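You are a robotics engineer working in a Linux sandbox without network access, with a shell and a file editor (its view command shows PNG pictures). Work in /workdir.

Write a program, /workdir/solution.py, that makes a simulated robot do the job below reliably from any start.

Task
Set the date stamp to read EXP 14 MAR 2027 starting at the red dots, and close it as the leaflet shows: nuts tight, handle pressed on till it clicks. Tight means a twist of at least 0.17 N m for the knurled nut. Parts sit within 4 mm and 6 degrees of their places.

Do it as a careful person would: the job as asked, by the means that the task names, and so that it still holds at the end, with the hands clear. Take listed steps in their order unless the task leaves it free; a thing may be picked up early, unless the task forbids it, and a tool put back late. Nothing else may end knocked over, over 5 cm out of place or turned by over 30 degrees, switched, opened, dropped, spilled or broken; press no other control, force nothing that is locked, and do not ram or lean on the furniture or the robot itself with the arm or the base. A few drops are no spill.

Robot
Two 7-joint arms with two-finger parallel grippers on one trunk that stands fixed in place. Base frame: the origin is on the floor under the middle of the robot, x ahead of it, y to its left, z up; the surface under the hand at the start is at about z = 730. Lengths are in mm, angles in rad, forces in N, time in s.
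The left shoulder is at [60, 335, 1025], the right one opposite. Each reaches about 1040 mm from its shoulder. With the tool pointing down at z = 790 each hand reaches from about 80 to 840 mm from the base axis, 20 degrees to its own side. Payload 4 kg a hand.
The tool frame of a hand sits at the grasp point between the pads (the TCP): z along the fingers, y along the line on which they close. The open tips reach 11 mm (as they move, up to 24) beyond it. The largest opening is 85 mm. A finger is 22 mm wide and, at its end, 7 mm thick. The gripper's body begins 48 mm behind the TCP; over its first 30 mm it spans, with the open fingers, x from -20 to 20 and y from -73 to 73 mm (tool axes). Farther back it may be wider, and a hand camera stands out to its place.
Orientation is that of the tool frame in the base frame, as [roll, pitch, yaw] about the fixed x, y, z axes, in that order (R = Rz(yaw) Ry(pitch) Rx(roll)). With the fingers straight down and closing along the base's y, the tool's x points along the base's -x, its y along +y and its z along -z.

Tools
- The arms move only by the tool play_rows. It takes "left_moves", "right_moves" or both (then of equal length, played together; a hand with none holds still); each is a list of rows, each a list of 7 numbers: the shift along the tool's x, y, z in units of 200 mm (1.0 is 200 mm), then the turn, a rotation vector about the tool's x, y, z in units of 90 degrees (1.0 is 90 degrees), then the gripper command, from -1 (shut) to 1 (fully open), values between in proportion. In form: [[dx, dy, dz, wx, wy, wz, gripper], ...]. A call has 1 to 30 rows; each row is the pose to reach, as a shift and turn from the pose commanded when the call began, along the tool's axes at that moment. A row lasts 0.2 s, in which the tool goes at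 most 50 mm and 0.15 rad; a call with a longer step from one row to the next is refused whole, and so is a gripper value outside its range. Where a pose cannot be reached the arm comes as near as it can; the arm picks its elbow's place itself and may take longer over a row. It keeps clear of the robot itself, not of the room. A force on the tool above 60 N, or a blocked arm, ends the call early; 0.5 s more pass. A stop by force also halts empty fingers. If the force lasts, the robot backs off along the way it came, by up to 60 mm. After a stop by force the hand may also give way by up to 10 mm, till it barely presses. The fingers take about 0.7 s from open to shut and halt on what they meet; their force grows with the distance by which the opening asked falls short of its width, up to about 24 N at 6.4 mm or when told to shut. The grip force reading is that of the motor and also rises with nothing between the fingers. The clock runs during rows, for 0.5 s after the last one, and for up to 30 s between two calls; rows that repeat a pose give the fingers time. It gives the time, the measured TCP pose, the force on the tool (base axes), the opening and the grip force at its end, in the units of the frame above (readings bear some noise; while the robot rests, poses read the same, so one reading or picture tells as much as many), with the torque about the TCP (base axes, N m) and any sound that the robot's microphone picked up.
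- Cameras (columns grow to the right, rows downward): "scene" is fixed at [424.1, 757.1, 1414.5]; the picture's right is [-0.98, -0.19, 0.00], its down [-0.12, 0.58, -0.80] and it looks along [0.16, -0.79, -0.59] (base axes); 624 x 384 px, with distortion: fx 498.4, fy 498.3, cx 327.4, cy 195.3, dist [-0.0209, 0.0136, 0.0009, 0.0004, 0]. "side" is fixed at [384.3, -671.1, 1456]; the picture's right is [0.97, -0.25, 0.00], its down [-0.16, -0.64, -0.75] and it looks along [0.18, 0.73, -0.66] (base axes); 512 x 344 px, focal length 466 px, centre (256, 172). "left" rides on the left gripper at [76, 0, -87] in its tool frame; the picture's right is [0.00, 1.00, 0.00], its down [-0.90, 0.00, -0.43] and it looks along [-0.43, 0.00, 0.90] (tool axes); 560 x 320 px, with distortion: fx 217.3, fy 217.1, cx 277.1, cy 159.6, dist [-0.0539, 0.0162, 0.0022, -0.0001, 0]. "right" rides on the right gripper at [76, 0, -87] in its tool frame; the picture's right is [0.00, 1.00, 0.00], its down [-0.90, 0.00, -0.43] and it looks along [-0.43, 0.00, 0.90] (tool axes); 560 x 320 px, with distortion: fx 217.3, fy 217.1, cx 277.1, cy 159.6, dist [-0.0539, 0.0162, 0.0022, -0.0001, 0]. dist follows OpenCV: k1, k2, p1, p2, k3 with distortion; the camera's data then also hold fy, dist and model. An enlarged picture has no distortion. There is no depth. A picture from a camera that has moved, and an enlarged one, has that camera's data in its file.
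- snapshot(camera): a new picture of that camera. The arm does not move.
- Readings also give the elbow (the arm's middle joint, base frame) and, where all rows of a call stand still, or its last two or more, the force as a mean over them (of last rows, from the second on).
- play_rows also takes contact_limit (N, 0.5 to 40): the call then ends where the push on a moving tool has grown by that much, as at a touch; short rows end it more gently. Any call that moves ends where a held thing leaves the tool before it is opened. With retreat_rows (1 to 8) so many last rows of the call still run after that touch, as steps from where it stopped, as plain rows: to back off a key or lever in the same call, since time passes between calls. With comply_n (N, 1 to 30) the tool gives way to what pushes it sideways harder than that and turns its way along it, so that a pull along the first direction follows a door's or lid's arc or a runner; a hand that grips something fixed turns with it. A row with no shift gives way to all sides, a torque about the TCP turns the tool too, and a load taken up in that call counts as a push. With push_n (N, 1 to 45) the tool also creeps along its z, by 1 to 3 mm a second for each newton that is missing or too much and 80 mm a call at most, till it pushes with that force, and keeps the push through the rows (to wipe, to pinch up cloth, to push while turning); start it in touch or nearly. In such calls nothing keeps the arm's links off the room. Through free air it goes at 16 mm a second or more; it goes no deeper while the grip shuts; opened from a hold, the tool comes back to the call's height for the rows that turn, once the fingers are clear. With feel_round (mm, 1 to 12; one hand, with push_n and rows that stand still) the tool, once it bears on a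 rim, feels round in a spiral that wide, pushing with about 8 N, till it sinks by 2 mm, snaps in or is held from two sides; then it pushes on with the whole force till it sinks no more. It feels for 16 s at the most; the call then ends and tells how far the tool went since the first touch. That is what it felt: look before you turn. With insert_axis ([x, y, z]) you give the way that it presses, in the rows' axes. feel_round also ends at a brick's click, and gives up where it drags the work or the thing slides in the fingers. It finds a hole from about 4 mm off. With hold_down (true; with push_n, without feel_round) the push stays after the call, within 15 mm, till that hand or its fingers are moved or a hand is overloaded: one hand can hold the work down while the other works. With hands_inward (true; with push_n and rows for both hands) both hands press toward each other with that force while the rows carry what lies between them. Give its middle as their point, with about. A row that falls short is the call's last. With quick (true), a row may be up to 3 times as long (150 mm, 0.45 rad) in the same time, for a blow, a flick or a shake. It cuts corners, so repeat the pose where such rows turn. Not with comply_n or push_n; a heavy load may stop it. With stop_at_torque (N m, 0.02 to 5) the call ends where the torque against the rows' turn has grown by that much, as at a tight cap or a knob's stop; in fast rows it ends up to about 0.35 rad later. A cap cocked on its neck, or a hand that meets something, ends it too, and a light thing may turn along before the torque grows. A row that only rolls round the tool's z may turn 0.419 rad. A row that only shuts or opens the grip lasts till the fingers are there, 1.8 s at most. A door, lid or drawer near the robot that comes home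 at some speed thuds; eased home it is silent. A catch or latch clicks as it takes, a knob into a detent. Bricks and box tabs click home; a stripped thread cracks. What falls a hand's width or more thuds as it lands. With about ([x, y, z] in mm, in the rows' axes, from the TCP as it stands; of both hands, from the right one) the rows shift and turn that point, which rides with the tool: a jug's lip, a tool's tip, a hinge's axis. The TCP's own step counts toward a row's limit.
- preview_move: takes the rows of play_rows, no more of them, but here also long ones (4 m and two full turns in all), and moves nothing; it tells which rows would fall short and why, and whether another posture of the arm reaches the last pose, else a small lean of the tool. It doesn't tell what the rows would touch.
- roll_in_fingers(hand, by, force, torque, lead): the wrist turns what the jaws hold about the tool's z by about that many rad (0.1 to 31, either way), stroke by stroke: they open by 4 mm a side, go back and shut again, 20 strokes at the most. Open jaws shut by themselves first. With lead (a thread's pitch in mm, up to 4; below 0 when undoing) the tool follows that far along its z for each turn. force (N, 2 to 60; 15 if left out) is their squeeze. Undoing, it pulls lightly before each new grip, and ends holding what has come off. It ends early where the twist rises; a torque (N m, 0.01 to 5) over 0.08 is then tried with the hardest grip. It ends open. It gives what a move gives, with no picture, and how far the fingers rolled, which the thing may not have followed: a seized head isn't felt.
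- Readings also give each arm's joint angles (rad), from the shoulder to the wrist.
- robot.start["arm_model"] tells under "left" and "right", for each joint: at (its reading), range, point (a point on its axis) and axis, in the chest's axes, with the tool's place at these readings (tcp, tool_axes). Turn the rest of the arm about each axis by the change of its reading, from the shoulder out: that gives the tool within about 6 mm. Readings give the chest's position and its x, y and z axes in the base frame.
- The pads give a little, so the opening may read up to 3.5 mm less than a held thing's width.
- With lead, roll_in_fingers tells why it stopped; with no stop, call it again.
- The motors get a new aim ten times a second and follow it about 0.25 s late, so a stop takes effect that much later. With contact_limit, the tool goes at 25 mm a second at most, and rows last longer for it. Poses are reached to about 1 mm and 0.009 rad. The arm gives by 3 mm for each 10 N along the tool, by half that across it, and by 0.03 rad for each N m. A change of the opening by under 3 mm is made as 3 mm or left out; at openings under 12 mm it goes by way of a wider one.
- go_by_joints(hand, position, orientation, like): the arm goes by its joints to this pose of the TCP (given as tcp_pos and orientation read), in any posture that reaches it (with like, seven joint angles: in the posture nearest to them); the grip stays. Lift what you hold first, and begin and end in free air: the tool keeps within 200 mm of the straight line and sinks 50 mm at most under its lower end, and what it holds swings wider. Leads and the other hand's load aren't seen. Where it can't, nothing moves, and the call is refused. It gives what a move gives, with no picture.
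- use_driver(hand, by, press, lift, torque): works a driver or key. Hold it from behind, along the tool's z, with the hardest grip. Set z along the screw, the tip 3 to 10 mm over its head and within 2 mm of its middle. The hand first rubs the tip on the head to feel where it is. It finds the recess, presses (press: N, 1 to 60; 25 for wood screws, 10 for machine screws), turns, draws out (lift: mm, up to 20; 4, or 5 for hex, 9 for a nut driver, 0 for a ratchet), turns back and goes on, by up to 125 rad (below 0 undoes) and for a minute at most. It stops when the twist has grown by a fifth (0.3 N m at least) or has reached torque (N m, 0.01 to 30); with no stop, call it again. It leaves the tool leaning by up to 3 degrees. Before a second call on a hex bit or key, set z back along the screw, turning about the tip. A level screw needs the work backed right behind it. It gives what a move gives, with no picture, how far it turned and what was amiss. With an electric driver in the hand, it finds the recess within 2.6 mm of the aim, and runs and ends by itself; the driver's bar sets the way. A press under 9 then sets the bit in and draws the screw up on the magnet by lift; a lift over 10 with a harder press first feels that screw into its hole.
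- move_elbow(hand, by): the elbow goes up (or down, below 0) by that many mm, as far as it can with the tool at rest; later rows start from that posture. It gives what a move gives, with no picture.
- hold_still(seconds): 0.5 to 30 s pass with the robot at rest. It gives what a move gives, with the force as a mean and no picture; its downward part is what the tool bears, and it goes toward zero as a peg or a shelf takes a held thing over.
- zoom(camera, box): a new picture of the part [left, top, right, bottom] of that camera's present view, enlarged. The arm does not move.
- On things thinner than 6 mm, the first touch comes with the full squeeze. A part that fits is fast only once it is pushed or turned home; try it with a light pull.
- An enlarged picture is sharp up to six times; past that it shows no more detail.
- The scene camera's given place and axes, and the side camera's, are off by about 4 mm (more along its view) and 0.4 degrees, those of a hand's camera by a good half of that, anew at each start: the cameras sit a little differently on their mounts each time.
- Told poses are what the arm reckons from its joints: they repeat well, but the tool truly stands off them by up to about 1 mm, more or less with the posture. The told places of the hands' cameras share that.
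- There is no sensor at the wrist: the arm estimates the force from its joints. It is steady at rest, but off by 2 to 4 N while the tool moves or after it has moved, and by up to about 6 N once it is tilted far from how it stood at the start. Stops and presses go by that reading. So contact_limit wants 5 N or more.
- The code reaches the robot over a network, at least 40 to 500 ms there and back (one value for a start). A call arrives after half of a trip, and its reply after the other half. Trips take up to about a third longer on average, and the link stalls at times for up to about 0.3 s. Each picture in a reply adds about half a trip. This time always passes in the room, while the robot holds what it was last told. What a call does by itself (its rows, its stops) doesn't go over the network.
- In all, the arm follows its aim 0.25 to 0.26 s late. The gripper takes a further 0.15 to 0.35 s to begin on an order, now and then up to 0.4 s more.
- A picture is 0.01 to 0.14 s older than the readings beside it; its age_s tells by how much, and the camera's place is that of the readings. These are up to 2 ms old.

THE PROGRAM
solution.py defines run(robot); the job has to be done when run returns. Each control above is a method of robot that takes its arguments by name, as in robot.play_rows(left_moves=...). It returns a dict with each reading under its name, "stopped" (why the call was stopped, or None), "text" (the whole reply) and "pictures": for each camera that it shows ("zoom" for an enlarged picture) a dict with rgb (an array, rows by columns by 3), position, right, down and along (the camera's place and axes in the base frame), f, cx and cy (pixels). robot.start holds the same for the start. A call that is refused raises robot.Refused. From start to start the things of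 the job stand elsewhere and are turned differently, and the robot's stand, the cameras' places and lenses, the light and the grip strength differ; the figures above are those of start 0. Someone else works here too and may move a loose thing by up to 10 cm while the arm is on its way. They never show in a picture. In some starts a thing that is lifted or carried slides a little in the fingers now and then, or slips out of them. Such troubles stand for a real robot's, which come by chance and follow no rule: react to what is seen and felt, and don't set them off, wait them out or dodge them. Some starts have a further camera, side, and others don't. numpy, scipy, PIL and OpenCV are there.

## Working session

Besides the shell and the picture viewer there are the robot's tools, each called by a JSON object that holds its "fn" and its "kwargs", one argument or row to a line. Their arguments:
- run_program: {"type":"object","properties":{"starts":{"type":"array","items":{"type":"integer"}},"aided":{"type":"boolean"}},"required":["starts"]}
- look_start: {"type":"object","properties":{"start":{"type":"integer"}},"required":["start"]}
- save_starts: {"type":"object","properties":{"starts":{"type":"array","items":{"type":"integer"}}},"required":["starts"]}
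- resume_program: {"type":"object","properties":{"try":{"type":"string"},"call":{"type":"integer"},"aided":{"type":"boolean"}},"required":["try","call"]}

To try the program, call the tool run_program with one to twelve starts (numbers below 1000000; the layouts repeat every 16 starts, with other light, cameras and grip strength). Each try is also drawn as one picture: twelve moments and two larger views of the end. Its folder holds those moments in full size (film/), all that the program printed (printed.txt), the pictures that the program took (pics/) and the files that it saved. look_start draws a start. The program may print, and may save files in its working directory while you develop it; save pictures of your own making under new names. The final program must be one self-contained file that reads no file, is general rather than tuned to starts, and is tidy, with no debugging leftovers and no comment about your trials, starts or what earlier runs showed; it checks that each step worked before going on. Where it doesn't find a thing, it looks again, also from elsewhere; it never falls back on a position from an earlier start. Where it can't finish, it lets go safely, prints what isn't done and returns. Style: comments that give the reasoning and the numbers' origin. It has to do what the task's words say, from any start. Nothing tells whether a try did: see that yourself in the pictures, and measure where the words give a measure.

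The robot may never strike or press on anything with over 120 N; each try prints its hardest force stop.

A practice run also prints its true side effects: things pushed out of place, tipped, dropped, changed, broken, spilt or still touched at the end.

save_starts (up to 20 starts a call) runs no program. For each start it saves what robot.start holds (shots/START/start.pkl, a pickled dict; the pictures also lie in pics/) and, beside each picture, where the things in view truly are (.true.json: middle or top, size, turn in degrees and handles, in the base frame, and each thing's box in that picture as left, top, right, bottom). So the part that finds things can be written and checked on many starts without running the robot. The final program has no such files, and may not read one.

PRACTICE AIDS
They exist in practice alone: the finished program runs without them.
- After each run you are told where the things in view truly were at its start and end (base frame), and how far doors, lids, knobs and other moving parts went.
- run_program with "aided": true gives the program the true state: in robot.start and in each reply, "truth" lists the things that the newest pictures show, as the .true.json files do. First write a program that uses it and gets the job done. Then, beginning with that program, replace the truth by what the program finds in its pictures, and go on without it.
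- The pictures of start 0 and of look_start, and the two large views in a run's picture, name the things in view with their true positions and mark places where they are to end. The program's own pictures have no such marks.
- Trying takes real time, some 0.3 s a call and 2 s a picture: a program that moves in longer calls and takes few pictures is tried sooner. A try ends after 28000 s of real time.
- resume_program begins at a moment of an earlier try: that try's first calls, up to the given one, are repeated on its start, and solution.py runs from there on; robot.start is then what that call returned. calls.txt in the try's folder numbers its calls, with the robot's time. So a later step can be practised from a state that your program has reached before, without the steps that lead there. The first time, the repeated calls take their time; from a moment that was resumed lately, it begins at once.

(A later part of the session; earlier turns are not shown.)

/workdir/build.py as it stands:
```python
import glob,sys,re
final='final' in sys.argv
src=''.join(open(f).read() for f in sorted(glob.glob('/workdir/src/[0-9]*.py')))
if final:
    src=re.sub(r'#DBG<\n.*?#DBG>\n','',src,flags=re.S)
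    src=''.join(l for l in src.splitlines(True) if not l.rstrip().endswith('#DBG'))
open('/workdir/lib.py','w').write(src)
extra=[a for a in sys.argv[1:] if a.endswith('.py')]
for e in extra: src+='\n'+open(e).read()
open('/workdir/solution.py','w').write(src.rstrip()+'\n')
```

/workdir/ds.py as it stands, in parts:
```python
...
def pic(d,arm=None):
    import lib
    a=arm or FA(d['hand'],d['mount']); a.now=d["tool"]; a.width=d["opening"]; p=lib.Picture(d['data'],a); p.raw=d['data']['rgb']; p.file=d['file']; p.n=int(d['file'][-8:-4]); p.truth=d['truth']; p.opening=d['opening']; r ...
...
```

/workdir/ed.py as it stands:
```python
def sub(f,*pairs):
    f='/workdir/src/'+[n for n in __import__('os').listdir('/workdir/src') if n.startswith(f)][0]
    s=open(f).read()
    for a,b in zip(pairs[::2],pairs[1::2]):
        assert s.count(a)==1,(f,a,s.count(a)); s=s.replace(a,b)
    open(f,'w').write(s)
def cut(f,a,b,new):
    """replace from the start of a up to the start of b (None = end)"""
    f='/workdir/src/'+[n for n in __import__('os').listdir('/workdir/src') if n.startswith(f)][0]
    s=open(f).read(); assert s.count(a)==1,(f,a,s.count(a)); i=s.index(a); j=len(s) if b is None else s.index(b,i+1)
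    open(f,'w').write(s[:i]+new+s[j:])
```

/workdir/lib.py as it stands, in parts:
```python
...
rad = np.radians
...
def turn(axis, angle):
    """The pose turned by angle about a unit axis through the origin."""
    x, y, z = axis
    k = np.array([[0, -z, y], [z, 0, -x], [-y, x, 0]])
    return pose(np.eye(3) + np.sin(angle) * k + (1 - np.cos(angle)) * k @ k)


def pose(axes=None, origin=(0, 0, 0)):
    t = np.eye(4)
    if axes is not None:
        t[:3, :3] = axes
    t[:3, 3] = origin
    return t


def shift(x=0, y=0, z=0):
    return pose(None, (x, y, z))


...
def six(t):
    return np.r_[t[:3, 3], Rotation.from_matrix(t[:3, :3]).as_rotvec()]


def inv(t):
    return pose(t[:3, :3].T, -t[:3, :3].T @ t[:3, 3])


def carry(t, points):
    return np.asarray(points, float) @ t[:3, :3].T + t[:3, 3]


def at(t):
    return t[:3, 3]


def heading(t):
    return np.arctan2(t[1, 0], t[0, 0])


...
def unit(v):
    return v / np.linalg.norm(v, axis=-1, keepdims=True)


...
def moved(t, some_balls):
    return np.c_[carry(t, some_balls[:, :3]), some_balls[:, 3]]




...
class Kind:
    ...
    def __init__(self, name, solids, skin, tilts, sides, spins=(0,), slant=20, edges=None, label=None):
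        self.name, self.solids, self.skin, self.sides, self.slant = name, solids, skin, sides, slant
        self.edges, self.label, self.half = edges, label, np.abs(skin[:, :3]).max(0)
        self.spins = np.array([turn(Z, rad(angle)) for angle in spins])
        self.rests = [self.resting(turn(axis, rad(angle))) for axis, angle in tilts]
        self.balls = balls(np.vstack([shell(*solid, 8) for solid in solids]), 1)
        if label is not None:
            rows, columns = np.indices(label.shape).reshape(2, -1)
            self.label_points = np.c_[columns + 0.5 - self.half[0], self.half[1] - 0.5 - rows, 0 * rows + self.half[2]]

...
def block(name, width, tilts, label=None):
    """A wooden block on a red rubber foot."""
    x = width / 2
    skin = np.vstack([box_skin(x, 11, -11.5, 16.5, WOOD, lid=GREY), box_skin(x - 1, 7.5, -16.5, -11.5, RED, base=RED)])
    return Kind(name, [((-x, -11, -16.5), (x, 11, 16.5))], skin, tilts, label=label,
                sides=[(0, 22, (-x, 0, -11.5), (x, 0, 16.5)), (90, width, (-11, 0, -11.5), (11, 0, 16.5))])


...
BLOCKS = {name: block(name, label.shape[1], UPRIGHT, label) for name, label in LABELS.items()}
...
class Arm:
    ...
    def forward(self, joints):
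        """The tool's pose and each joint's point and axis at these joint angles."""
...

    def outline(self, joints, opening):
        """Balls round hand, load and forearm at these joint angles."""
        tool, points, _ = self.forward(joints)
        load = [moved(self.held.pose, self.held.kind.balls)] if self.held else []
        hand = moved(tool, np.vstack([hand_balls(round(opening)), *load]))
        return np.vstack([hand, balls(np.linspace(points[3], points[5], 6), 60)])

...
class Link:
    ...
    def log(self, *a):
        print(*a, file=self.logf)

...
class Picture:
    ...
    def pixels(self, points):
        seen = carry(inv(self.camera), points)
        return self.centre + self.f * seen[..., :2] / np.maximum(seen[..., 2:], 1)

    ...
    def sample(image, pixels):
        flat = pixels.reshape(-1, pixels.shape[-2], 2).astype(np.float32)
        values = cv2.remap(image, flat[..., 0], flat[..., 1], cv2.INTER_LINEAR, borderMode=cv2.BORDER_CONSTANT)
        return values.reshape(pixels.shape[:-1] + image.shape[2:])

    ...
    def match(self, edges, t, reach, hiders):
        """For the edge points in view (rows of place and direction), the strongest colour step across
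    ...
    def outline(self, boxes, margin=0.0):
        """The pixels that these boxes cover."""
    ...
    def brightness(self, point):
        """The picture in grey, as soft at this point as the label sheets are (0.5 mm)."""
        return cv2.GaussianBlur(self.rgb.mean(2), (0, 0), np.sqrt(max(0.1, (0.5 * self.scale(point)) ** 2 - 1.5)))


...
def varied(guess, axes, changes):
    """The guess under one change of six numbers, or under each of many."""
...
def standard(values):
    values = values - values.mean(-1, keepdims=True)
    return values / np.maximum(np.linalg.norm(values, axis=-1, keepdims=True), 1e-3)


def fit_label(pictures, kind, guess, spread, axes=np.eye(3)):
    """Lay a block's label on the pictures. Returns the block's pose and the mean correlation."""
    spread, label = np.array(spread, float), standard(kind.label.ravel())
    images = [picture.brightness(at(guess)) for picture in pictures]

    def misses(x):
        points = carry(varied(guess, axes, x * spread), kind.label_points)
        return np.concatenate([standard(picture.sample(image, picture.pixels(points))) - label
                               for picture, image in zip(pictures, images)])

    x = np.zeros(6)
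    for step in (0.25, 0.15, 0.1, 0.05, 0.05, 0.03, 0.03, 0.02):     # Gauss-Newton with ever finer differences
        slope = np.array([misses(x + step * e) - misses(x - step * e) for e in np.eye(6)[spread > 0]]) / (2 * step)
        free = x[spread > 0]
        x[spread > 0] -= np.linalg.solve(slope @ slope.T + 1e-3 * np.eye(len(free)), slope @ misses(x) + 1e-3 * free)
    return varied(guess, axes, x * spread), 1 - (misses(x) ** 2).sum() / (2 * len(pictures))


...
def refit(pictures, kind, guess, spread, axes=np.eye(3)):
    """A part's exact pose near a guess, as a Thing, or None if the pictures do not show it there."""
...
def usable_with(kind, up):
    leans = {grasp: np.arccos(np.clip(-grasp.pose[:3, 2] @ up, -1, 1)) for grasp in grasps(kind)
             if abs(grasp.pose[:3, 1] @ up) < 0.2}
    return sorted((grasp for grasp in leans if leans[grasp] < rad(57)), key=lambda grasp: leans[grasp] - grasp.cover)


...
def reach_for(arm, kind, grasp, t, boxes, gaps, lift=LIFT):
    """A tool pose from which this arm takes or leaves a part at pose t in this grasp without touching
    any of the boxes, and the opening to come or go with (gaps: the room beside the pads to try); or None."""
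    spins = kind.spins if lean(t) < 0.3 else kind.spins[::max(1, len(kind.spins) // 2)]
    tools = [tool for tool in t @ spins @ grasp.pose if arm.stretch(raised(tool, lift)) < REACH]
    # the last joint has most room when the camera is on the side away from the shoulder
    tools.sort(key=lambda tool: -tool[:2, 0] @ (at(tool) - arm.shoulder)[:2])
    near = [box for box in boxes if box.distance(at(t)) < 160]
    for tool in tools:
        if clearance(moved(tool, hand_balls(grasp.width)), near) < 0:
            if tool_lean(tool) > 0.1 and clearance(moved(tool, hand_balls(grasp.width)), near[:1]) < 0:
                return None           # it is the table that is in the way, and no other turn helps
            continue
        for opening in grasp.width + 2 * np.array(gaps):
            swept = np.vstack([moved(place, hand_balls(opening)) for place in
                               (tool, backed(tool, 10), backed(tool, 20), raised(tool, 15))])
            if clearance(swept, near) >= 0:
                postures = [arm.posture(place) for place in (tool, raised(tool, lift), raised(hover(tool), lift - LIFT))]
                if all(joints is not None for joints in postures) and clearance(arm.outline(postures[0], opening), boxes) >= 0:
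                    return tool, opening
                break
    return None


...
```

```bash
cd /workdir; (python3 t11.py 1 2 3 4 5 6 7 > /tmp/a.txt &  python3 t11.py 8 9 10 11 12 13 14 15 > /tmp/b.txt; wait); cat /tmp/a.txt /tmp/b.txt; rm -f log.txt; python3 build.py
```

```text
1 EXP:l0 1:l0 4:l4>4,l0 MAR:l0 2:l0 0:l0 2:l10>10,l0 7:l0 wed:l4 pla:l10 nut:l0 nut:l4 han:r6>6,r39>45,l0 8s
2 EXP:l10 1:l0 4:l0 MAR:l0 2:l0 0:r0 2:l6>45,r0 7:l10>10,r0 wed:r4 pla:r10 nut:l0 nut:l10>10,r0 han:r6>6,l39>45,l0 7s
3 EXP:l4 1:l0 4:l0 MAR:l0 2:r0 0:r0 2:r0 7:r0 wed:r4 pla:r0 nut:r0 nut:l0 han:l9>9,l39>45,l0 8s
4 EXP:r10 1:r0 4:r0>0,r0 MAR:r0 2:r0 0:l0 2:l10>10,l0 7:l0 wed:r4 pla:r0 nut:r0 nut:r4 han:r39>45,r0 9s
5 EXP:l0>0,l0 1:l0/3.5 4:l0 MAR:l4 2:r0 0:r0>0,r0 2:r0 7:r0 wed:r4 pla:r20 nut:l0 nut:l0>0,r0 han:r6>6,r39>45,r0 7s
6 EXP:l0 1:l0 4:l0 MAR:l0 2:l0/5.5 0:l0 2:r4 7:l0 wed:r0 pla:l10 nut:l4 nut:l4 han:r39>45,l0 6s
7 EXP:l0 1:l0 4:l10>10,l0 MAR:r0 2:r0 0:r0>0,r0 2:r0 7:l0>0,r0 wed:l0>0,r4 pla:r20 nut:l4 nut:l0>0,r0 han:r39>45,r0 7s
8 EXP:l4 1:l0 4:l45>45,l0 MAR:l10>10,r0 2:r0 0:r0 2:r4 7:l0>0,r0 wed:r4 pla:r20 nut:l0 nut:l4>4,r0 han:r6>6,r39>45,r0 9s
9 EXP:r0>0,l0 1:l0 4:r0>0,l0 MAR:l0 2:l0 0:l0 2:l0 7:l0 wed:r0 pla:l10 nut:l0 nut:l4 han:r39>45,l0 6s
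10 EXP:r20 1:l0 4:r0>0,l0 MAR:l0 2:l0 0:r0 2:l0>0,r0 7:l0>0,r0 wed:r4 pla:l20 nut:l0 nut:l10>10,r0 han:r39>45,l0 7s
11 EXP:l0 1:l0 4:l0 MAR:l0 2:l0 0:l0 2:r0 7:r0 wed:r30>30,r4 pla:r0 nut:r0 nut:l0 han:l39>45,l0 8s
12 EXP:r0/3.5 1:r0 4:r0 MAR:r0 2:r0 0:r0 2:l30>30,r0 7:r0 wed:r20>20,r4 pla:r0 nut:r0 nut:r4 han:r39>45,r0 8s
13 EXP:r0 1:l0>0,r0 4:r0 MAR:l20 2:r10>10,r0 0:r0 2:r0 7:r0 wed:r4 pla:r4 nut:l10>10,r0 nut:l0>0,r0 han:r6>6,l39>45,r0 8s
14 EXP:r10>10,l0 1:l0 4:l0 MAR:l0 2:l0>0,l0 0:l0 2:l0>0,l0 7:l0 wed:r0 pla:l10 nut:l0 nut:l4 han:r6>6,r39>45,l0 7s
15 EXP:l0 1:l0 4:l0 MAR:l10>10,l0 2:l0 0:r0 2:r0 7:l0>0,r0 wed:r4/5.5 pla:r20 nut:l4 nut:l0/3.5>0,r0 han:r6>6,l39>45,l0 8s
```

```bash
cd /workdir; python3 - <<'E'
from ed import *
sub('60','key=lambda grasp: leans[grasp] - grasp.cover)','key=lambda grasp: 2 * leans[grasp] - grasp.cover)')
E
python3 build.py
```

```text
(no output)
```

{"fn": "run_program", "kwargs": {
  "starts": [3,5]
}}

```text
start 3: the program crashed; ended at 141 s after 81 calls; force stops 0; side effects: stamp type0 is still touched; picture: runs/014_start3/film.png
truly, at the start (base frame, mm): expiry type block middle [729.0, 51.0, 758.0], turned 104.0 degrees; figure one type block middle [282.0, -59.0, 758.0], turned 49.0 degrees; figure four type block middle [437.0, -98.0, 758.0], turned -46.0 degrees; march type block middle [327.0, -146.0, 758.0], turned -154.0 degrees; figure two type block middle [696.0, -10.0, 758.0], turned -46.0 degrees; figure zero type block middle [633.0, -17.0, 758.0], turned 145.0 degrees; figure two type block middle [437.0, 32.0, 758.0], turned 137.0 degrees; figure seven type block middle [608.0, -140.0, 758.0], turned -121.0 degrees; brass wedge middle [640.0, -82.0, 756.0], turned -54.0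 degrees; clear back plate middle [598.0, 123.0, 755.0], turned 171.0 degrees; knurled nut middle [327.0, 168.0, 748.0], turned 86.0 degrees; knurled nut middle [397.0, 56.0, 748.0], turned 75.0 degrees; stamp handle middle [755.0, 144.0, 757.0], turned 87.0 degrees; leaflet middle [575.0, 284.0, 875.0], turned 0.0 degrees; green work board middle [575.0, 120.0, 740.0], turned 0.0 degrees; stamp frame middle [575.0, 45.0, 772.0], turned 0.0 degrees
truly, at the end (base frame, mm): expiry type block middle [729.0, 51.0, 808.0], turned 105.0 degrees; figure one type block middle [282.0, -59.0, 758.0], turned 49.0 degrees; figure four type block middle [437.0, -98.0, 758.0], turned -46.0 degrees; march type block middle [327.0, -146.0, 758.0], turned -154.0 degrees; figure two type block middle [696.0, -10.0, 758.0], turned -46.0 degrees; figure zero type block middle [633.0, -17.0, 758.0], turned 145.0 degrees; figure two type block middle [437.0, 32.0, 758.0], turned 137.0 degrees; figure seven type block middle [608.0, -140.0, 758.0], turned -121.0 degrees; brass wedge middle [640.0, -82.0, 756.0], turned -54.0 degrees; clear back plate middle [598.0, 123.0, 755.0], turned 171.0 degrees; knurled nut middle [327.0, 168.0, 748.0], turned 86.0 degrees; knurled nut middle [397.0, 56.0, 748.0], turned 75.0 degrees; stamp handle middle [755.0, 144.0, 757.0], turned 87.0 degrees; figure three type block middle [815.0, -5.0, 758.0], turned 0.0 degrees; may type block middle [740.0, -95.0, 758.0], turned -5.0 degrees; stamp frame middle [575.0, 45.0, 772.0], turned 0.0 degrees
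truly, parts that move: door lever turns from 0 (shut) to 40 (open) degrees: -0 at the start, -0 to -0 on the way, -0 at the end
Traceback (most recent call last):
  File "solution.py", line 1542, in run
    job.step(*step)
    ~~~~~~~~^^^^^^^
  File "solution.py", line 1476, in step
    return fit(self.fetch(kind, goal), goal)
  File "solution.py", line 1446, in set_type
    tool, opening = self.line_up(arm, goal)
                    ~~~~~~~~~~~~^^^^^^^^^^^
  File "solution.py", line 1434, in line_up
    tool, opening = self.fit_for(arm, kind, arm.grasp, goal)
    ^^^^^^^^^^^^^
TypeError: cannot unpack non-iterable NoneType object

start 5: the program crashed; ended at 187 s after 106 calls; force stops 0; side effects: stamp type0 is still touched; picture: runs/014_start5/film.png
truly, at the start (base frame, mm): expiry type block middle [605.0, 16.0, 758.0], turned -95.0 degrees; figure one type block middle [717.0, 120.0, 758.0], turned 144.0 degrees; figure four type block middle [651.0, -42.0, 758.0], turned -161.0 degrees; march type block middle [608.0, 208.0, 758.0], turned 74.0 degrees; figure two type block middle [498.0, -310.0, 758.0], turned -131.0 degrees; figure zero type block middle [715.0, -179.0, 758.0], turned -107.0 degrees; figure two type block middle [628.0, 67.0, 758.0], turned 89.0 degrees; figure seven type block middle [512.0, -15.0, 758.0], turned 167.0 degrees; brass wedge middle [497.0, -266.0, 756.0], turned 54.0 degrees; clear back plate middle [790.0, -25.0, 755.0], turned -90.0 degrees; knurled nut middle [725.0, 274.0, 748.0], turned 64.0 degrees; knurled nut middle [736.0, 173.0, 748.0], turned 25.0 degrees; stamp handle middle [711.0, -234.0, 757.0], turned 71.0 degrees; may type block middle [555.0, -190.0, 758.0], turned -95.0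 degrees; figure three type block middle [645.0, -265.0, 758.0], turned -90.0 degrees; figure five type block middle [565.0, 10.0, 758.0], turned -87.0 degrees
truly, at the end (base frame, mm): expiry type block middle [576.0, -66.0, 810.0], turned -90.0 degrees; figure one type block middle [717.0, 120.0, 758.0], turned 144.0 degrees; figure four type block middle [651.0, -42.0, 758.0], turned -161.0 degrees; march type block middle [608.0, 208.0, 758.0], turned 74.0 degrees; figure two type block middle [498.0, -310.0, 758.0], turned -131.0 degrees; figure zero type block middle [715.0, -179.0, 758.0], turned -107.0 degrees; figure two type block middle [628.0, 67.0, 758.0], turned 89.0 degrees; figure seven type block middle [512.0, -15.0, 758.0], turned 167.0 degrees; brass wedge middle [497.0, -266.0, 756.0], turned 54.0 degrees; clear back plate middle [790.0, -25.0, 755.0], turned -90.0 degrees; knurled nut middle [725.0, 274.0, 748.0], turned 64.0 degrees; knurled nut middle [736.0, 173.0, 748.0], turned 25.0 degrees; stamp handle middle [711.0, -234.0, 757.0], turned 71.0 degrees; figure five type block middle [565.0, 10.0, 758.0], turned -87.0 degrees; may type block middle [555.0, -190.0, 758.0], turned -95.0 degrees; stamp frame middle [695.0, -25.0, 772.0], turned -90.0 degrees
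Trying again: the EXP does not sit in the fingers as it should.
Traceback (most recent call last):
  File "solution.py", line 1542, in run
    job.step(*step)
    ~~~~~~~~^^^^^^^
  File "solution.py", line 1476, in step
    return fit(self.fetch(kind, goal), goal)
  File "solution.py", line 1446, in set_type
    tool, opening = self.line_up(arm, goal)
                    ~~~~~~~~~~~~^^^^^^^^^^^
  File "solution.py", line 1434, in line_up
    tool, opening = self.fit_for(arm, kind, arm.grasp, goal)
    ^^^^^^^^^^^^^
TypeError: cannot unpack non-iterable NoneType object
```

```bash
cd /workdir; cat > lg.py <<'E'
import sys,re
# lg.py RUN [from [to]] [-v]: the log, without call lines unless -v
a=[x for x in sys.argv[1:] if x!='-v']; v='-v' in sys.argv
lo=int(a[1]) if len(a)>1 else 0; hi=int(a[2]) if len(a)>2 else 10**9; n=0
for l in open(f'/workdir/runs/{a[0]}/log.txt'):
    m=re.match(r'  \[(\d+)\]',l)
    if m: n=int(m[1])
    if lo<=n<=hi and (v or not m) and not l.startswith('cal '):
        l=re.sub(r'np\.float\d+\(([^)]*)\)|array\((\[[^]]*\])\)',lambda k:k[1] or k[2],l.strip()); l=re.sub(r' +',' ',l).replace(', ',',').replace('[ ','[').replace(' ]',']').replace(' ,',',')
        print((l if m else f'{n}: {l}')[:420])
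E
python3 lg.py 014_start3; python3 lg.py 014_start5
```

```text
23: frame right [576.4 44.6 762.03] -0.18 0.8883004333172846 [-1.71 -1.18 4.52 1.37 0.26 -0.13]
40: frame left [575.18 45.28 760.94] -0.08 0.929778933680104 [-1.81 -1.57 -0.34 2.05 -0.73 -0.15]
70: stock 4[437,-98,759]/0:0.98 1[283,-59,759]/0:0.97 MAR[328,-146,759]/0:0.97 2[437,31,759]/0:0.96 5[540,-85,759]/0:0.97 7[608,-140,759]/0:0.98 0[634,-17,759]/0:0.98 2[696,-10,759]/0:0.98 EXP[729,52,759]/0:0.98 MAY[740,-94,759]/0:0.96 3[815,-5,759]/0:0.97 handle[755,144,759]/84:0.81 wedge[640,-82,757]/0:0.52 nut[270,-65,737]/0:0.21 nut[397,57,749]/0:0.83 nut[327,169,749]/0:0.99 nut[375,327,749]/0:0.34 plate[599,124,
70: == done 0 at call 70
72: stock EXP[729,51,759]/0:0.97 2[697,-9,759]/0:0.97
72: pick EXP left [729.3 51.5 759.4] [728.8 53.3 788.4] [-76. 4.] 38.0 [1.8 0. 28.9]
75: seen ([0.34,-0.72,0.],0.04,0.92)
78: seen ([-0.09,-0.36,0.],-0.03,0.83)
23: frame right [694.84 -25.24 760.68] -89.8 0.8461885430762291 [-0.83 0.71 4.03 -0.25 -0.75 0.3]
40: frame left [696. -24.49 760.54] -89.78 0.8744846541456711 [1.66 0.06 -3.4 -0.31 -0.08 -0.09]
72: stock 0[715,-180,759]/0:0.98 3[645,-266,759]/0:0.95 2[497,-311,747]/0:0.96 MAY[555,-191,759]/0:0.94 7[512,-17,759]/0:0.97 4[651,-43,759]/0:0.97 1[717,119,759]/0:0.97 EXP[606,15,759]/0:0.95 2[628,66,759]/0:0.96 5[565,9,759]/0:0.96 MAR[608,207,759]/0:0.94 handle[714,-234,758]/84:0.42 wedge[496,-266,745]/0:0.73 nut[736,173,749]/0:0.73 nut[725,275,749]/0:0.78 plate[791,-25,746]/0:0.85
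72: == done 0 at call 72
74: stock 2[629,67,759]/0:0.97 5[566,10,759]/0:0.96 EXP[606,16,759]/0:0.97
74: pick EXP left [606. 16.3 759.] [606. 16.3 788.] [175. 0.] 44.0 [-0. -0. 29.]
77: seen ([-1.11,0.43,0.],0.15,0.97)
80: seen ([-0.17,0.31,0.],-0.15,0.86)
83: put [576.2 -65. 759.] [-180. 0.]
85: held None
85: MISSED the EXP does not sit in the fingers as it should
95: stock 5[566,10,759]/0:0.91 MAY[557,-189,759]/0:0.90 4[652,-42,759]/0:0.94 2[628,67,759]/0:0.93 EXP[577,-66,759]/0:0.90 1[717,120,759]/0:0.93 7[513,-15,759]/0:0.93 3[647,-264,759]/0:0.93 0[716,-178,759]/0:0.97 wedge[498,-267,757]/0:0.62 nut[736,172,749]/0:0.52
97: stock EXP[577,-66,759]/0:0.93
97: pick EXP left [577. -65.7 759.] [577. -65.7 788.] [90. 0.] 38.0 [-0. 0. 29.]
100: seen ([-0.06,0.7,0.],-0.02,0.98)
103: seen ([0.09,0.62,0.],0.08,0.94)
```

```bash
cd /workdir; python3 ds.py 014_start5 74 106 4 0.7
```

```text
13
```

View /workdir/v/a.png

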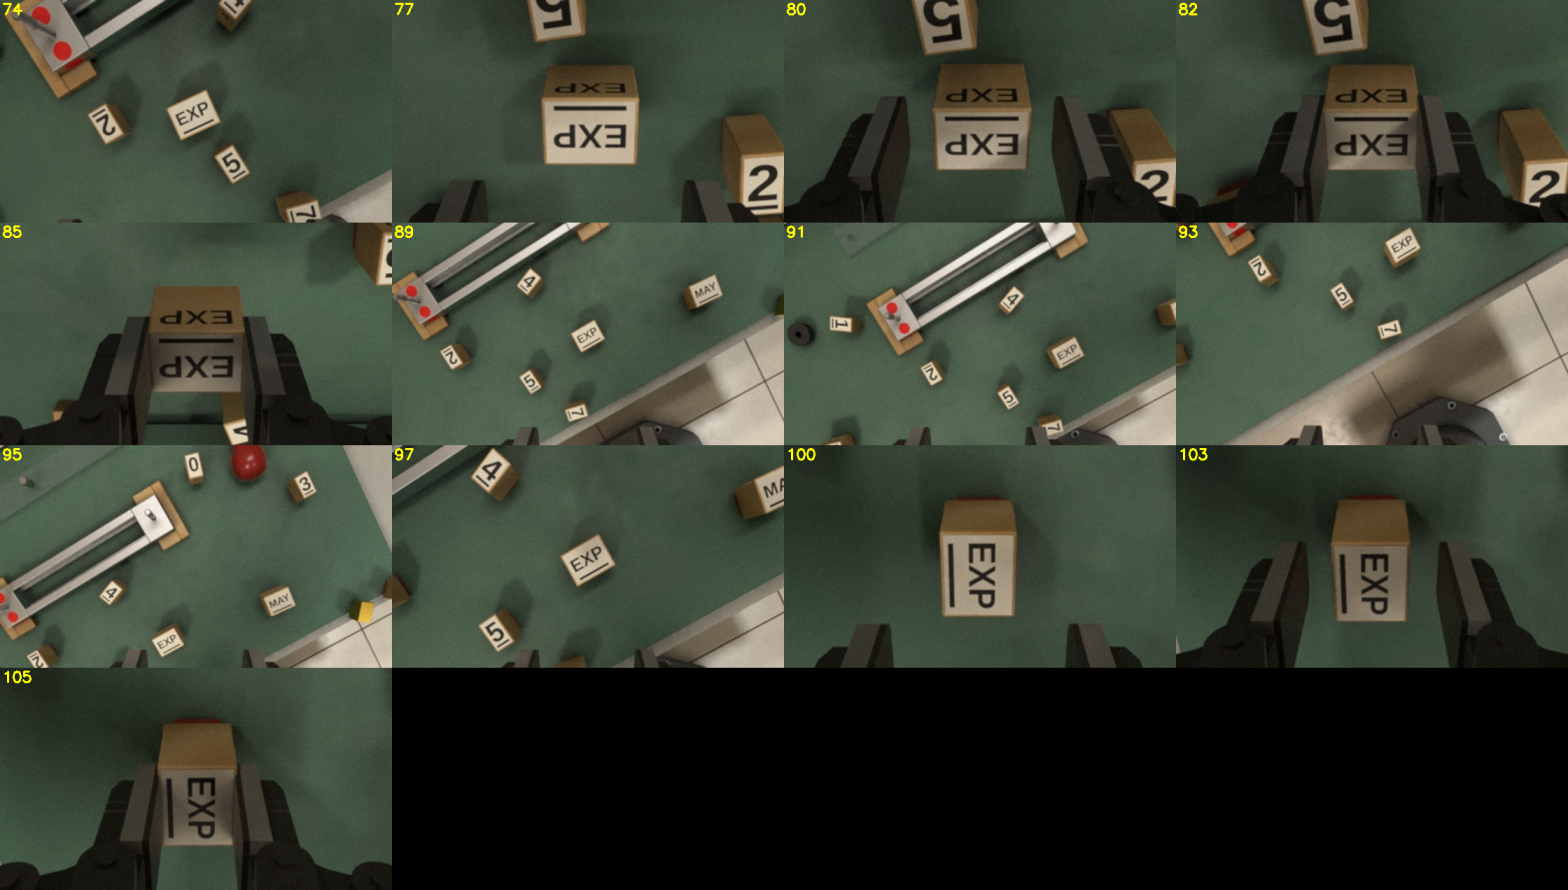

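```bash
cd /workdir; head -14 src/15_labels.py | cut -c1-130; tail -8 src/15_labels.py | cut -c1-150; python3 - <<'E'
from ed import *
cut('45','def fit_label','    x = np.zeros(6)\n    for step','''def evened(sheet):
    """A label's cells against the paper round them, which takes out the fingers' shadows."""
    return standard((sheet / (cv2.blur(cv2.dilate(sheet, np.ones((5, 5))), (3, 3)) + 1e-3)).ravel())


def fit_label(pictures, kind, guess, spread, axes=np.eye(3)):
    """Lay a block's label on the pictures. Returns the block's pose and the mean correlation."""
    spread, label = np.array(spread, float), evened(kind.label)
    images = [picture.brightness(at(guess)) for picture in pictures]

    def misses(x):
        points = carry(varied(guess, axes, x * spread), kind.label_points).reshape(*kind.label.shape, 3)
        return np.concatenate([evened(picture.sample(image, picture.pixels(points))) - label
                               for picture, image in zip(pictures, images)])

''')
sub('30','''    def outline(self, joints, opening):
        """Balls round hand, load and forearm at these joint angles."""
        tool, points, _ = self.forward(joints)
        load = [moved(self.held.pose, self.held.kind.balls)] if self.held else []
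''','''    def outline(self, joints, opening, loaded=True):
        """Balls round hand, load and forearm at these joint angles."""
        tool, points, _ = self.forward(joints)
        load = [moved(self.held.pose, self.held.kind.balls)] if self.held and loaded else []
''')
sub('60','arm.outline(postures[0], opening)','arm.outline(postures[0], opening, False)')
E
python3 build.py; cat > t12.py <<'E'
import ds,lib,numpy as np
from lib import *
np.set_printoptions(suppress=True,precision=2)
for r,ns,T in (('014_start5',(74,77,80,82),shift(605.5,16.3,759)@turn(Z,rad(-95))),('014_start5',(97,100,103,105),shift(577,-65,759)@turn(Z,rad(-90))),('014_start3',(72,75,78,80),shift(729.3,51,759.4)@turn(Z,rad(104)))):
    for n in ns:
        p=ds.pic(ds.load(f'runs/{r}/p{n:04d}.pkl'))
        a=refit([p],BLOCKS['EXP'],T,(2,2,0,0,0,0.06)); 
        axes=np.c_[unit(np.cross(p.tool[:3,1],Z)),p.tool[:3,1],Z]
        b=refit([p],BLOCKS['EXP'],a.pose,(2,0.3,2,0.004,0.06,0.004),axes)
        print(r,n,at(a.pose),round(np.degrees(heading(a.pose)),2),round(a.match,3),'free',(at(b.pose)-at(a.pose))@axes,np.degrees(six(b.pose@inv(a.pose))[3:]@axes),round(b.match,3))
E
python3 t12.py
```

```text
# ---------------------------------------------------------------- the labels on the type blocks
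# Each label as the hand camera sees it from above, one character per mm, with its wooden rim.

SHADES = "@#%*+=-:. "
FIGURES = """
*============*|+============+|+============+|+-----------=+|+============+|+=--=========+|+============+
=............+|=.          .=|=.          .=|-.         ..=|=........   .=|-            =|=.   ........=
=.    ..    .+|=            =|=            =|-           .=|=.           =|-            =|=           .=
=.  :=**=:  .+|=    :=+-   .=|=   :=++=:   =|-   :=++=:  .=|=.    .-==:  =|=  -======-  =|= :=====++=:.=
=. :%@@@@%: .+|=  .=%@@*   .+|=  -%@@@@%-  =|-  =#@@@@%- .=|=.    -#@@-  =|= .%@@@@@@*  =|=.=@@@@@@@@=.=
=..*@#=+#@+..+|=..+##@@*   .+|= .%@#++#@%..=|- :#@%=+#@%..=|=.   .%@@@-  =|= .#@*====-  =|= :+****%@@-.=
=.:#@= .+@#:.+|+..%*-%@*   .+|= -##-  +@#:.=|- -%%:  +@#:.=|=.  .+@%@@-  =|= .#@=       =|=     ..*@*..=

def cut_sheet(names, sheet):
    rows = [row.split("|") for row in sheet.strip("\n").split("\n")]
    return {name: np.array([[SHADES.index(c) for c in row[k]] for row in rows], np.float32)
            for k, name in enumerate(names)}


LABELS = {**cut_sheet("0123457", FIGURES), **cut_sheet(("EXP", "MAR", "MAY"), WORDS)}
014_start5 74 [606.05  16.26 759.  ] -95.15 0.967 free [ 0.07 -0.01 -2.7 ] [ 0.01 -0.12 -0.01] 0.987
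014_start5 77 [604.95  16.71 759.  ] -95.05 0.975 free [ 0.73 -0.01 -1.61] [-0.    0.15 -0.01] 0.985
014_start5 80 [604.79  17.03 759.  ] -95.15 0.943 free [ 1.12 -0.02 -1.58] [ 0.02  0.11 -0.01] 0.96
014_start5 82 [604.75  16.54 759.  ] -95.04 0.885 free [ 1.18  0.01 -1.49] [ 0.07 -0.29 -0.05] 0.899
014_start5 97 [577.02 -65.72 759.  ] -90.35 0.97 free [ 0.2  -0.   -2.46] [ 0.04 -0.61  0.  ] 0.986
014_start5 100 [576.94 -64.99 759.  ] -90.36 0.984 free [ 0.57 -0.04 -1.19] [-0.    0.11  0.  ] 0.99
014_start5 103 [577.02 -64.37 759.  ] -90.33 0.969 free [ 0.95 -0.05 -1.16] [ 0.   -0.28  0.02] 0.976
014_start5 105 [577.59 -64.35 759.  ] -90.25 0.897 free [ 1.14 -0.06 -1.3 ] [-0.05 -0.54  0.03] 0.905
014_start3 72 [729.29  51.46 759.4 ] 104.36 0.977 free [-0.04  0.   -1.89] [-0.03  0.07 -0.02] 0.986
014_start3 75 [729.63  50.74 759.4 ] 104.41 0.976 free [ 0.19  0.   -0.52] [0.01 0.16 0.01] 0.977
014_start3 78 [729.54  50.41 759.4 ] 104.34 0.926 free [ 0.62 -0.01 -1.19] [ 0.01  0.55 -0.01] 0.936
014_start3 80 [729.62  50.53 759.4 ] 104.78 0.861 free [ 1.14 -0.   -1.79] [-0.01  0.12 -0.03] 0.875
```

```bash
cd /workdir; python3 - <<'E'
from ed import *
sub('45','''    """A label's cells against the paper round them, which takes out the fingers' shadows."""
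    return standard((sheet / (cv2.blur(cv2.dilate(sheet, np.ones((5, 5))), (3, 3)) + 1e-3)).ravel())''',
'''    """A label's cells against the paper round them, which takes out the fingers' shadows.
    The rim is left out, as it blends with whatever is next to the block."""
    return standard((sheet / (cv2.blur(cv2.dilate(sheet, np.ones((5, 5))), (3, 3)) + 1e-3))[1:-1, 1:-1].ravel())''')
sub('20','''            self.label_points = np.c_[columns + 0.5 - self.half[0], self.half[1] - 0.5 - rows, 0 * rows + self.half[2]]''',
'''            cell = np.c_[columns + 0.5 - self.half[0], self.half[1] - 0.5 - rows] * LABEL_CELL
            self.label_points = np.insert(cell, 2, self.half[2], axis=1)''')
sub('15','one character per mm, with its wooden rim.\n','one character per cell, with its wooden rim.\n\nLABEL_CELL = 0.989                    # mm')
E
python3 build.py; python3 t12.py; python3 t9.py 2>&1 | tail -12 | cut -c1-330
```

```text
014_start5 74 [606.04  16.24 759.  ] -95.14 0.99 free [-0.06  0.   -0.14] [-0.    0.24  0.02] 0.99
014_start5 77 [604.95  16.68 759.  ] -95.06 0.992 free [-0.03  0.01 -0.01] [0.   0.13 0.  ] 0.992
014_start5 80 [604.79  17.01 759.  ] -95.12 0.979 free [ 0.26  0.   -0.46] [0.   0.24 0.03] 0.981
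014_start5 82 [604.74  16.55 759.  ] -94.95 0.93 free [ 0.88 -0.02 -1.06] [-0.   -0.35  0.04] 0.933
014_start5 97 [577.02 -65.73 759.  ] -90.25 0.988 free [ 0.11  0.01 -0.03] [ 0.03 -0.38 -0.01] 0.988
014_start5 100 [576.92 -65.02 759.  ] -90.31 0.992 free [0.   0.01 0.1 ] [ 0.02 -0.19  0.01] 0.992
014_start5 103 [577.   -64.39 759.  ] -90.33 0.988 free [ 0.03  0.   -0.02] [ 0.01 -0.05 -0.  ] 0.988
014_start5 105 [577.57 -64.36 759.  ] -90.22 0.935 free [ 0.6  -0.03 -0.6 ] [-0.01 -0.52 -0.04] 0.936
014_start3 72 [729.29  51.43 759.4 ] 104.4 0.989 free [-0.    0.01 -0.04] [ 0.01 -0.01 -0.01] 0.989
014_start3 75 [729.64  50.76 759.4 ] 104.36 0.983 free [ 0.05 -0.01 -0.05] [-0.02 -0.09 -0.01] 0.983
014_start3 78 [729.55  50.46 759.4 ] 104.32 0.984 free [ 0.16 -0.   -0.3 ] [0.   0.13 0.01] 0.985
014_start3 80 [729.65  50.56 759.4 ] 104.57 0.956 free [ 0.37 -0.01 -0.65] [-0.03  0.18  0.06] 0.958
Traceback (most recent call last):
  File "/workdir/t9.py", line 14, in <module>
    P,F,F0=setup(r); t0=time.time()
           ~~~~~^^^
  File "/workdir/t9.py", line 6, in setup
    arms={h:FA(h) for h in('left','right')}; P=[pic(d,arms[d['hand']]) for d in run(r)]
                                                                                ~~~^^^
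  File "/workdir/lib.py", line 1541, in run
    if robot.start["clock"] > 0:
       ^^^^^^^^^^^
AttributeError: 'str' object has no attribute 'start'
```

```bash
cd /workdir; sed -i 's/for d in run(r)/for d in __import__("ds").run(r)/' t9.py; python3 t9.py 2>&1 | tail -12 | cut -c1-250
```

```text
011_start7 [694. -27. 760.] [695.  -26.5 760. ] 12 4.5 s
    MAR:0.99 7:0.99 4:0.99 1:0.99 2:0.99 EXP:0.99 0:1.00 2:0.99 handle:0.86 wedge:0.51 nut:0.72 nut:0.64 plate:0.86 MISSED []
011_start8 [696. -24. 760.] [696.3 -25.  760. ] 12 5.3 s
    ? tipped block [ 702. -367.  737.] 90 0.54 nearest 4 [-0.  1.  0.] 35 90
    1:0.99 2:0.99 7:0.99 MAR:0.99 0:0.99 EXP:0.99 2:0.99 handle:0.81 wedge:0.39 nut:0.77 nut:0.67 plate:0.86 MISSED []
011_start10 [695.  30. 760.] [695.8  28.  760. ] 12 3.9 s
    ? wedge [565. -83. 756.] 0 0.61 nearest wedge [-0.  4.  0.] -6 0
    MAR:0.99 1:0.99 7:0.99 2:0.99 2:0.99 4:0.99 0:0.99 EXP:0.97 handle:0.83 nut:0.74 nut:0.73 plate:0.92 MISSED []
011_start12 [626.  -4. 760.] [626.1  -5.5 760. ] 12 15.6 s
    7:0.99 1:0.99 0:0.99 EXP:0.99 2:0.99 handle:0.76 nut:0.87 nut:0.72 MISSED ['4', 'MAR', '2', 'wedge', 'plate']
011_start13 [ 697. -125.  760.] [ 695.6 -125.2  760. ] 12 4.0 s
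    EXP:0.99 1:0.99 MAR:0.99 7:0.99 2:0.99 4:0.99 0:0.99 2:0.99 handle:0.82 wedge:0.38 nut:0.90 nut:0.84 plate:0.93 MISSED []
```

{"fn": "run_program", "kwargs": {
  "starts": [3,5]
}}

```text
start 3: the program crashed; ended at 803 s after 494 calls; force stops 0; side effects: none; picture: runs/015_start3/film.png
truly, at the start (base frame, mm): expiry type block middle [729.0, 51.0, 758.0], turned 104.0 degrees; figure one type block middle [282.0, -59.0, 758.0], turned 49.0 degrees; figure four type block middle [437.0, -98.0, 758.0], turned -46.0 degrees; march type block middle [327.0, -146.0, 758.0], turned -154.0 degrees; figure two type block middle [696.0, -10.0, 758.0], turned -46.0 degrees; figure zero type block middle [633.0, -17.0, 758.0], turned 145.0 degrees; figure two type block middle [437.0, 32.0, 758.0], turned 137.0 degrees; figure seven type block middle [608.0, -140.0, 758.0], turned -121.0 degrees; brass wedge middle [640.0, -82.0, 756.0], turned -54.0 degrees; clear back plate middle [598.0, 123.0, 755.0], turned 171.0 degrees; knurled nut middle [327.0, 168.0, 748.0], turned 86.0 degrees; knurled nut middle [397.0, 56.0, 748.0], turned 75.0 degrees; stamp handle middle [755.0, 144.0, 757.0], turned 87.0 degrees; leaflet middle [575.0, 284.0, 875.0], turned 0.0 degrees; green work board middle [575.0, 120.0, 740.0], turned 0.0 degrees; stamp frame middle [575.0, 45.0, 772.0], turned 0.0 degrees
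truly, at the end (base frame, mm): expiry type block middle [510.0, 45.0, 760.0], turned 0.0 degrees; figure one type block middle [531.0, 45.0, 760.0], turned 0.0 degrees; figure four type block middle [545.0, 45.0, 760.0], turned 0.0 degrees; march type block middle [566.0, 45.0, 760.0], turned 0.0 degrees; figure two type block middle [588.0, 46.0, 760.0], turned 0.0 degrees; figure zero type block middle [602.0, 46.0, 760.0], turned 0.0 degrees; figure two type block middle [616.0, 46.0, 760.0], turned 0.0 degrees; figure seven type block middle [632.0, 46.0, 760.0], turned 0.0 degrees; brass wedge middle [640.0, -82.0, 756.0], turned -54.0 degrees; clear back plate middle [598.0, 123.0, 755.0], turned 171.0 degrees; knurled nut middle [327.0, 168.0, 748.0], turned 86.0 degrees; knurled nut middle [397.0, 56.0, 748.0], turned 75.0 degrees; stamp handle middle [755.0, 144.0, 757.0], turned 87.0 degrees; figure five type block middle [540.0, -85.0, 758.0], turned 3.0 degrees; may type block middle [740.0, -95.0, 758.0], turned -5.0 degrees; stamp frame middle [574.0, 46.0, 772.0], turned 0.0 degrees
truly, parts that move: door lever turns from 0 (shut) to 40 (open) degrees: -0 at the start, -0 to -0 on the way, -0 at the end
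Trying again: the wedge has moved.
Trying again: the wedge has moved.
Trying again: the wedge has moved.
Trying again: the wedge has moved.
Trying again: the wedge has moved.
Trying again: the wedge has moved.
Traceback (most recent call last):
  File "solution.py", line 1550, in run
    job.step(*step)
    ~~~~~~~~^^^^^^^
  File "solution.py", line 1489, in step
    raise Trouble(f"the {kind.name} could not be fitted")
<run_path>.Trouble: the wedge could not be fitted

start 5: the program crashed; ended at 252 s after 154 calls; force stops 0; side effects: stamp type2 is still touched; picture: runs/015_start5/film.png
truly, at the start (base frame, mm): expiry type block middle [605.0, 16.0, 758.0], turned -95.0 degrees; figure one type block middle [717.0, 120.0, 758.0], turned 144.0 degrees; figure four type block middle [651.0, -42.0, 758.0], turned -161.0 degrees; march type block middle [608.0, 208.0, 758.0], turned 74.0 degrees; figure two type block middle [498.0, -310.0, 758.0], turned -131.0 degrees; figure zero type block middle [715.0, -179.0, 758.0], turned -107.0 degrees; figure two type block middle [628.0, 67.0, 758.0], turned 89.0 degrees; figure seven type block middle [512.0, -15.0, 758.0], turned 167.0 degrees; brass wedge middle [497.0, -266.0, 756.0], turned 54.0 degrees; clear back plate middle [790.0, -25.0, 755.0], turned -90.0 degrees; knurled nut middle [725.0, 274.0, 748.0], turned 64.0 degrees; knurled nut middle [736.0, 173.0, 748.0], turned 25.0 degrees; stamp handle middle [711.0, -234.0, 757.0], turned 71.0 degrees; may type block middle [555.0, -190.0, 758.0], turned -95.0 degrees; figure three type block middle [645.0, -265.0, 758.0], turned -90.0 degrees; figure five type block middle [565.0, 10.0, 758.0], turned -87.0 degrees
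truly, at the end (base frame, mm): expiry type block middle [694.0, 39.0, 760.0], turned -90.0 degrees; figure one type block middle [694.0, 16.0, 760.0], turned -90.0 degrees; figure four type block middle [694.0, -2.0, 765.0], turned -90.0 degrees; march type block middle [608.0, 208.0, 758.0], turned 74.0 degrees; figure two type block middle [498.0, -310.0, 758.0], turned -131.0 degrees; figure zero type block middle [715.0, -179.0, 758.0], turned -107.0 degrees; figure two type block middle [628.0, 67.0, 758.0], turned 89.0 degrees; figure seven type block middle [512.0, -15.0, 758.0], turned 167.0 degrees; brass wedge middle [497.0, -266.0, 756.0], turned 54.0 degrees; clear back plate middle [790.0, -25.0, 755.0], turned -90.0 degrees; knurled nut middle [725.0, 274.0, 748.0], turned 64.0 degrees; knurled nut middle [736.0, 173.0, 748.0], turned 25.0 degrees; stamp handle middle [711.0, -234.0, 757.0], turned 71.0 degrees; stamp frame middle [694.0, -25.0, 772.0], turned -90.0 degrees; green work board middle [770.0, -25.0, 740.0], turned -90.0 degrees; figure five type block middle [565.0, 10.0, 758.0], turned -87.0 degrees
Traceback (most recent call last):
  File "solution.py", line 1550, in run
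    job.step(*step)
    ~~~~~~~~^^^^^^^
  File "solution.py", line 1484, in step
    return fit(self.fetch(kind, goal), goal)
  File "solution.py", line 1462, in set_type
    raise Trouble("on the rail")
<run_path>.Trouble: on the rail
```

```bash
cd /workdir; python3 lg.py 015_start3 71 | grep -v stock | cut -c1-150 | head -64; python3 lg.py 015_start5 100 | grep -v stock; python3 lg.py 015_start5 148 -v
```

```text
72: pick EXP left [729.1 51.5 759.4] [728.7 53.3 788.3] [-76. 4.] 38.0 [1.8 0. 28.9]
75: seen ([0.46,-0.8,0.],-0.05,0.98)
78: seen ([-0.1,-0.36,0.],-0.03,0.98)
84: held ([1.76,-0.52,-1.4],[0.17,-0.,-0.13],0.87)
85: local [0.14 -0.29 0.] 0.01 0.76
89: seat [0.4 -0.7 -0.7]
90: slid [0.4 -0.7 -0.9]
93: check ([0.32,-0.81,-0.43],0.99)
93: == done 1 at call 93
95: pick 1 left [282.6 -59.2 759.4] [286.2 -55.1 788.4] [-132. 0.] 38.0 [5.5 0. 29.]
98: seen ([-0.83,-0.31,0.],-0.09,0.99)
101: seen ([-0.35,-0.46,0.],-0.09,0.99)
106: held ([-1.31,-0.16,-0.15],[0.06,6.46,-0.13],0.9)
107: local [0.12 -0.17 0.] 0.01 0.87
111: seat [-0.14 0.61 0.61]
112: slid [-0.14 0.01 0.51]
115: check ([2.49,0.05,0.18],0.99)
115: == done 2 at call 115
117: pick 4 left [437.3 -97.8 759.4] [441.1 -101.8 788.4] [134. 0.] 38.0 [5.5 0. 29.]
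120: seen ([-0.49,0.5,0.],0.08,0.99)
123: seen ([-0.52,0.22,0.],0.15,0.98)
128: held ([-0.65,-0.11,-1.13],[0.08,6.3,0.02],0.91)
129: local [-0.1 -0.05 0.] -0.01 0.8
133: seat [-0. -0.03 -0.36]
134: slid [-0.7 -0.04 -0.06]
137: check ([1.53,-0.28,-0.05],0.99)
137: == done 3 at call 137
139: pick MAR left [327.6 -145.9 759.4] [327.6 -145.9 788.4] [25. 0.] 38.0 [-0. 0. 29.]
142: seen ([0.43,0.45,0.],-0.03,0.99)
145: seen ([0.38,0.33,0.],-0.01,0.99)
150: held ([1.82,-0.35,-2.24],[0.1,-0.51,-0.08],0.86)
151: local [-0. -0.04 0.] 0.01 0.67
155: seat [-0.08 -0.67 -1.16]
156: slid [0.22 -0.48 -0.16]
159: check ([-0.9,-0.71,-0.34],0.99)
159: == done 4 at call 159
161: pick 2 right [696.3 -9.6 759.4] [700.1 -13.6 788.4] [134. 0.] 38.0 [5.5 0. 29.]
165: seen ([0.91,-0.69,0.],-0.05,0.99)
168: seen ([-0.12,-0.24,0.],0.11,0.99)
174: held ([-1.44,-0.23,-0.39],[0.03,3.78,0.01],0.92)
175: local [0.01 -0.45 0.] -0.0 0.73
179: seat [0.88 0.22 0.47]
180: slid [0.38 -0.39 0.57]
183: check ([1.88,-0.39,0.73],0.99)
183: == done 5 at call 183
185: pick 0 right [634.4 -17.6 759.4] [629.9 -14.5 788.4] [-35. 0.] 38.0 [5.5 0. 29.]
188: seen ([-0.31,0.21,0.],0.13,0.99)
191: seen ([0.2,-0.18,0.],0.13,0.97)
196: held ([-0.47,-0.42,-1.75],[0.15,3.96,-0.06],0.88)
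197: local [0.03 -0.51 0.] -0.0 0.72
201: seat [0.14 0.45 -0.6]
202: slid [-0.06 -0.46 -0.7]
205: check ([1.48,-0.32,-0.29],0.99)
205: == done 6 at call 205
207: pick 2 right [438.2 32.2 759.4] [434.2 35.9 788.4] [-43. 0.] 38.0 [5.5 0. 29.]
210: seen ([-0.13,-0.35,0.],0.11,0.99)
213: seen ([0.17,-0.2,0.],0.25,0.97)
220: held ([-1.22,-0.36,-0.27],[0.04,4.93,0.12],0.86)
221: local [0.02 -0.37 0.] -0.0 0.7
225: seat [0.41 0.15 1.11]
226: slid [1.11 0.25 0.81]
229: check ([3.37,0.12,0.77],0.99)
229: == done 7 at call 229
231: pick 7 right [609.4 -140.6 759.4] [606.5 -145.3 788.4] [59. 0.] 38.0 [5.5 0. 29.]
104: held ([1.43,0.45,-1.11],[-0.11,-0.54,-0.02],0.91)
105: local [-0.01 0.36 0.] 0.0 0.8
109: seat [-0.06 -0.17 -0.63]
110: slid [-0.16 -0.66 -0.33]
113: check ([-1.45,-0.65,-0.02],0.99)
113: == done 1 at call 113
115: pick 1 left [718.1 120.5 759.8] [713.6 123.7 788.8] [-36. 0.] 29.0 [5.5 0. 29.]
118: seen ([0.46,-0.58,0.],0.19,0.99)
121: seen ([0.26,-0.13,0.],-0.02,0.99)
127: held ([0.37,0.31,-1.63],[-0.19,5.04,0.02],0.93)
128: local [-0.38 0.2 0.] 0.03 0.72
132: seat [-0.31 -0.18 -0.57]
133: slid [-0.91 0.03 0.43]
136: check ([0.1,-0.22,0.34],0.99)
136: == done 2 at call 136
138: pick 4 left [652.2 -41.9 759.8] [647. -43.7 788.8] [19. 0.] 38.0 [5.5 0. 29.]
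141: seen ([1.32,0.79,0.],-0.04,0.99)
144: seen ([-0.09,0.18,0.],0.08,0.98)
149: held ([-0.06,0.44,-1.13],[-0.08,3.98,-0.13],0.91)
150: local [-0.57 0.04 0.] 0.02 0.73
154: seat [0.07 0.02 3.68]
[148] 247.2 go_by_joints left p[695.9,-1.4,839.8] F[2.1,1.0,-0.7] T[-0.11,0.18,-0.11] w21.9 g39.1
[149] picture left f619.3
149: held ([-0.06,0.44,-1.13],[-0.08,3.98,-0.13],0.91)
[150] picture left f434.2
150: local [-0.57 0.04 0.] 0.02 0.73
[151] 248.6 play_rows left p[694.8,-2.5,826.9] F[0.7,0.0,-0.7] T[0.05,0.0,-0.07] w21.9 g38.7
[152] 249.6 play_rows left p[695.0,-2.9,813.4] F[1.6,-0.3,0.7] T[0.09,0.21,0.03] w21.9 g38.2
[153] 250.4 play_rows left p[694.7,-3.0,806.0] F[0.0,-0.8,-0.8] T[0.18,-0.15,-0.03] w21.9 g38.7
[154] 252.1 play_rows left {'contact_limit': 8.0} p[694.9,-2.7,795.5] F[2.4,-0.9,-1.0] T[0.18,0.31,-0.09] w21.9 g38.8 stopped in row 4 (left hand): the force on the tool changed by as much as was asked; the commanded pose now lies on the row's line,as far along as the tool got stopped in row 4 (left hand): the force on the tool changed by as much as was asked; the commanded pose now lies on the row's line,as far alon
154: seat [0.07 0.02 3.68]
```

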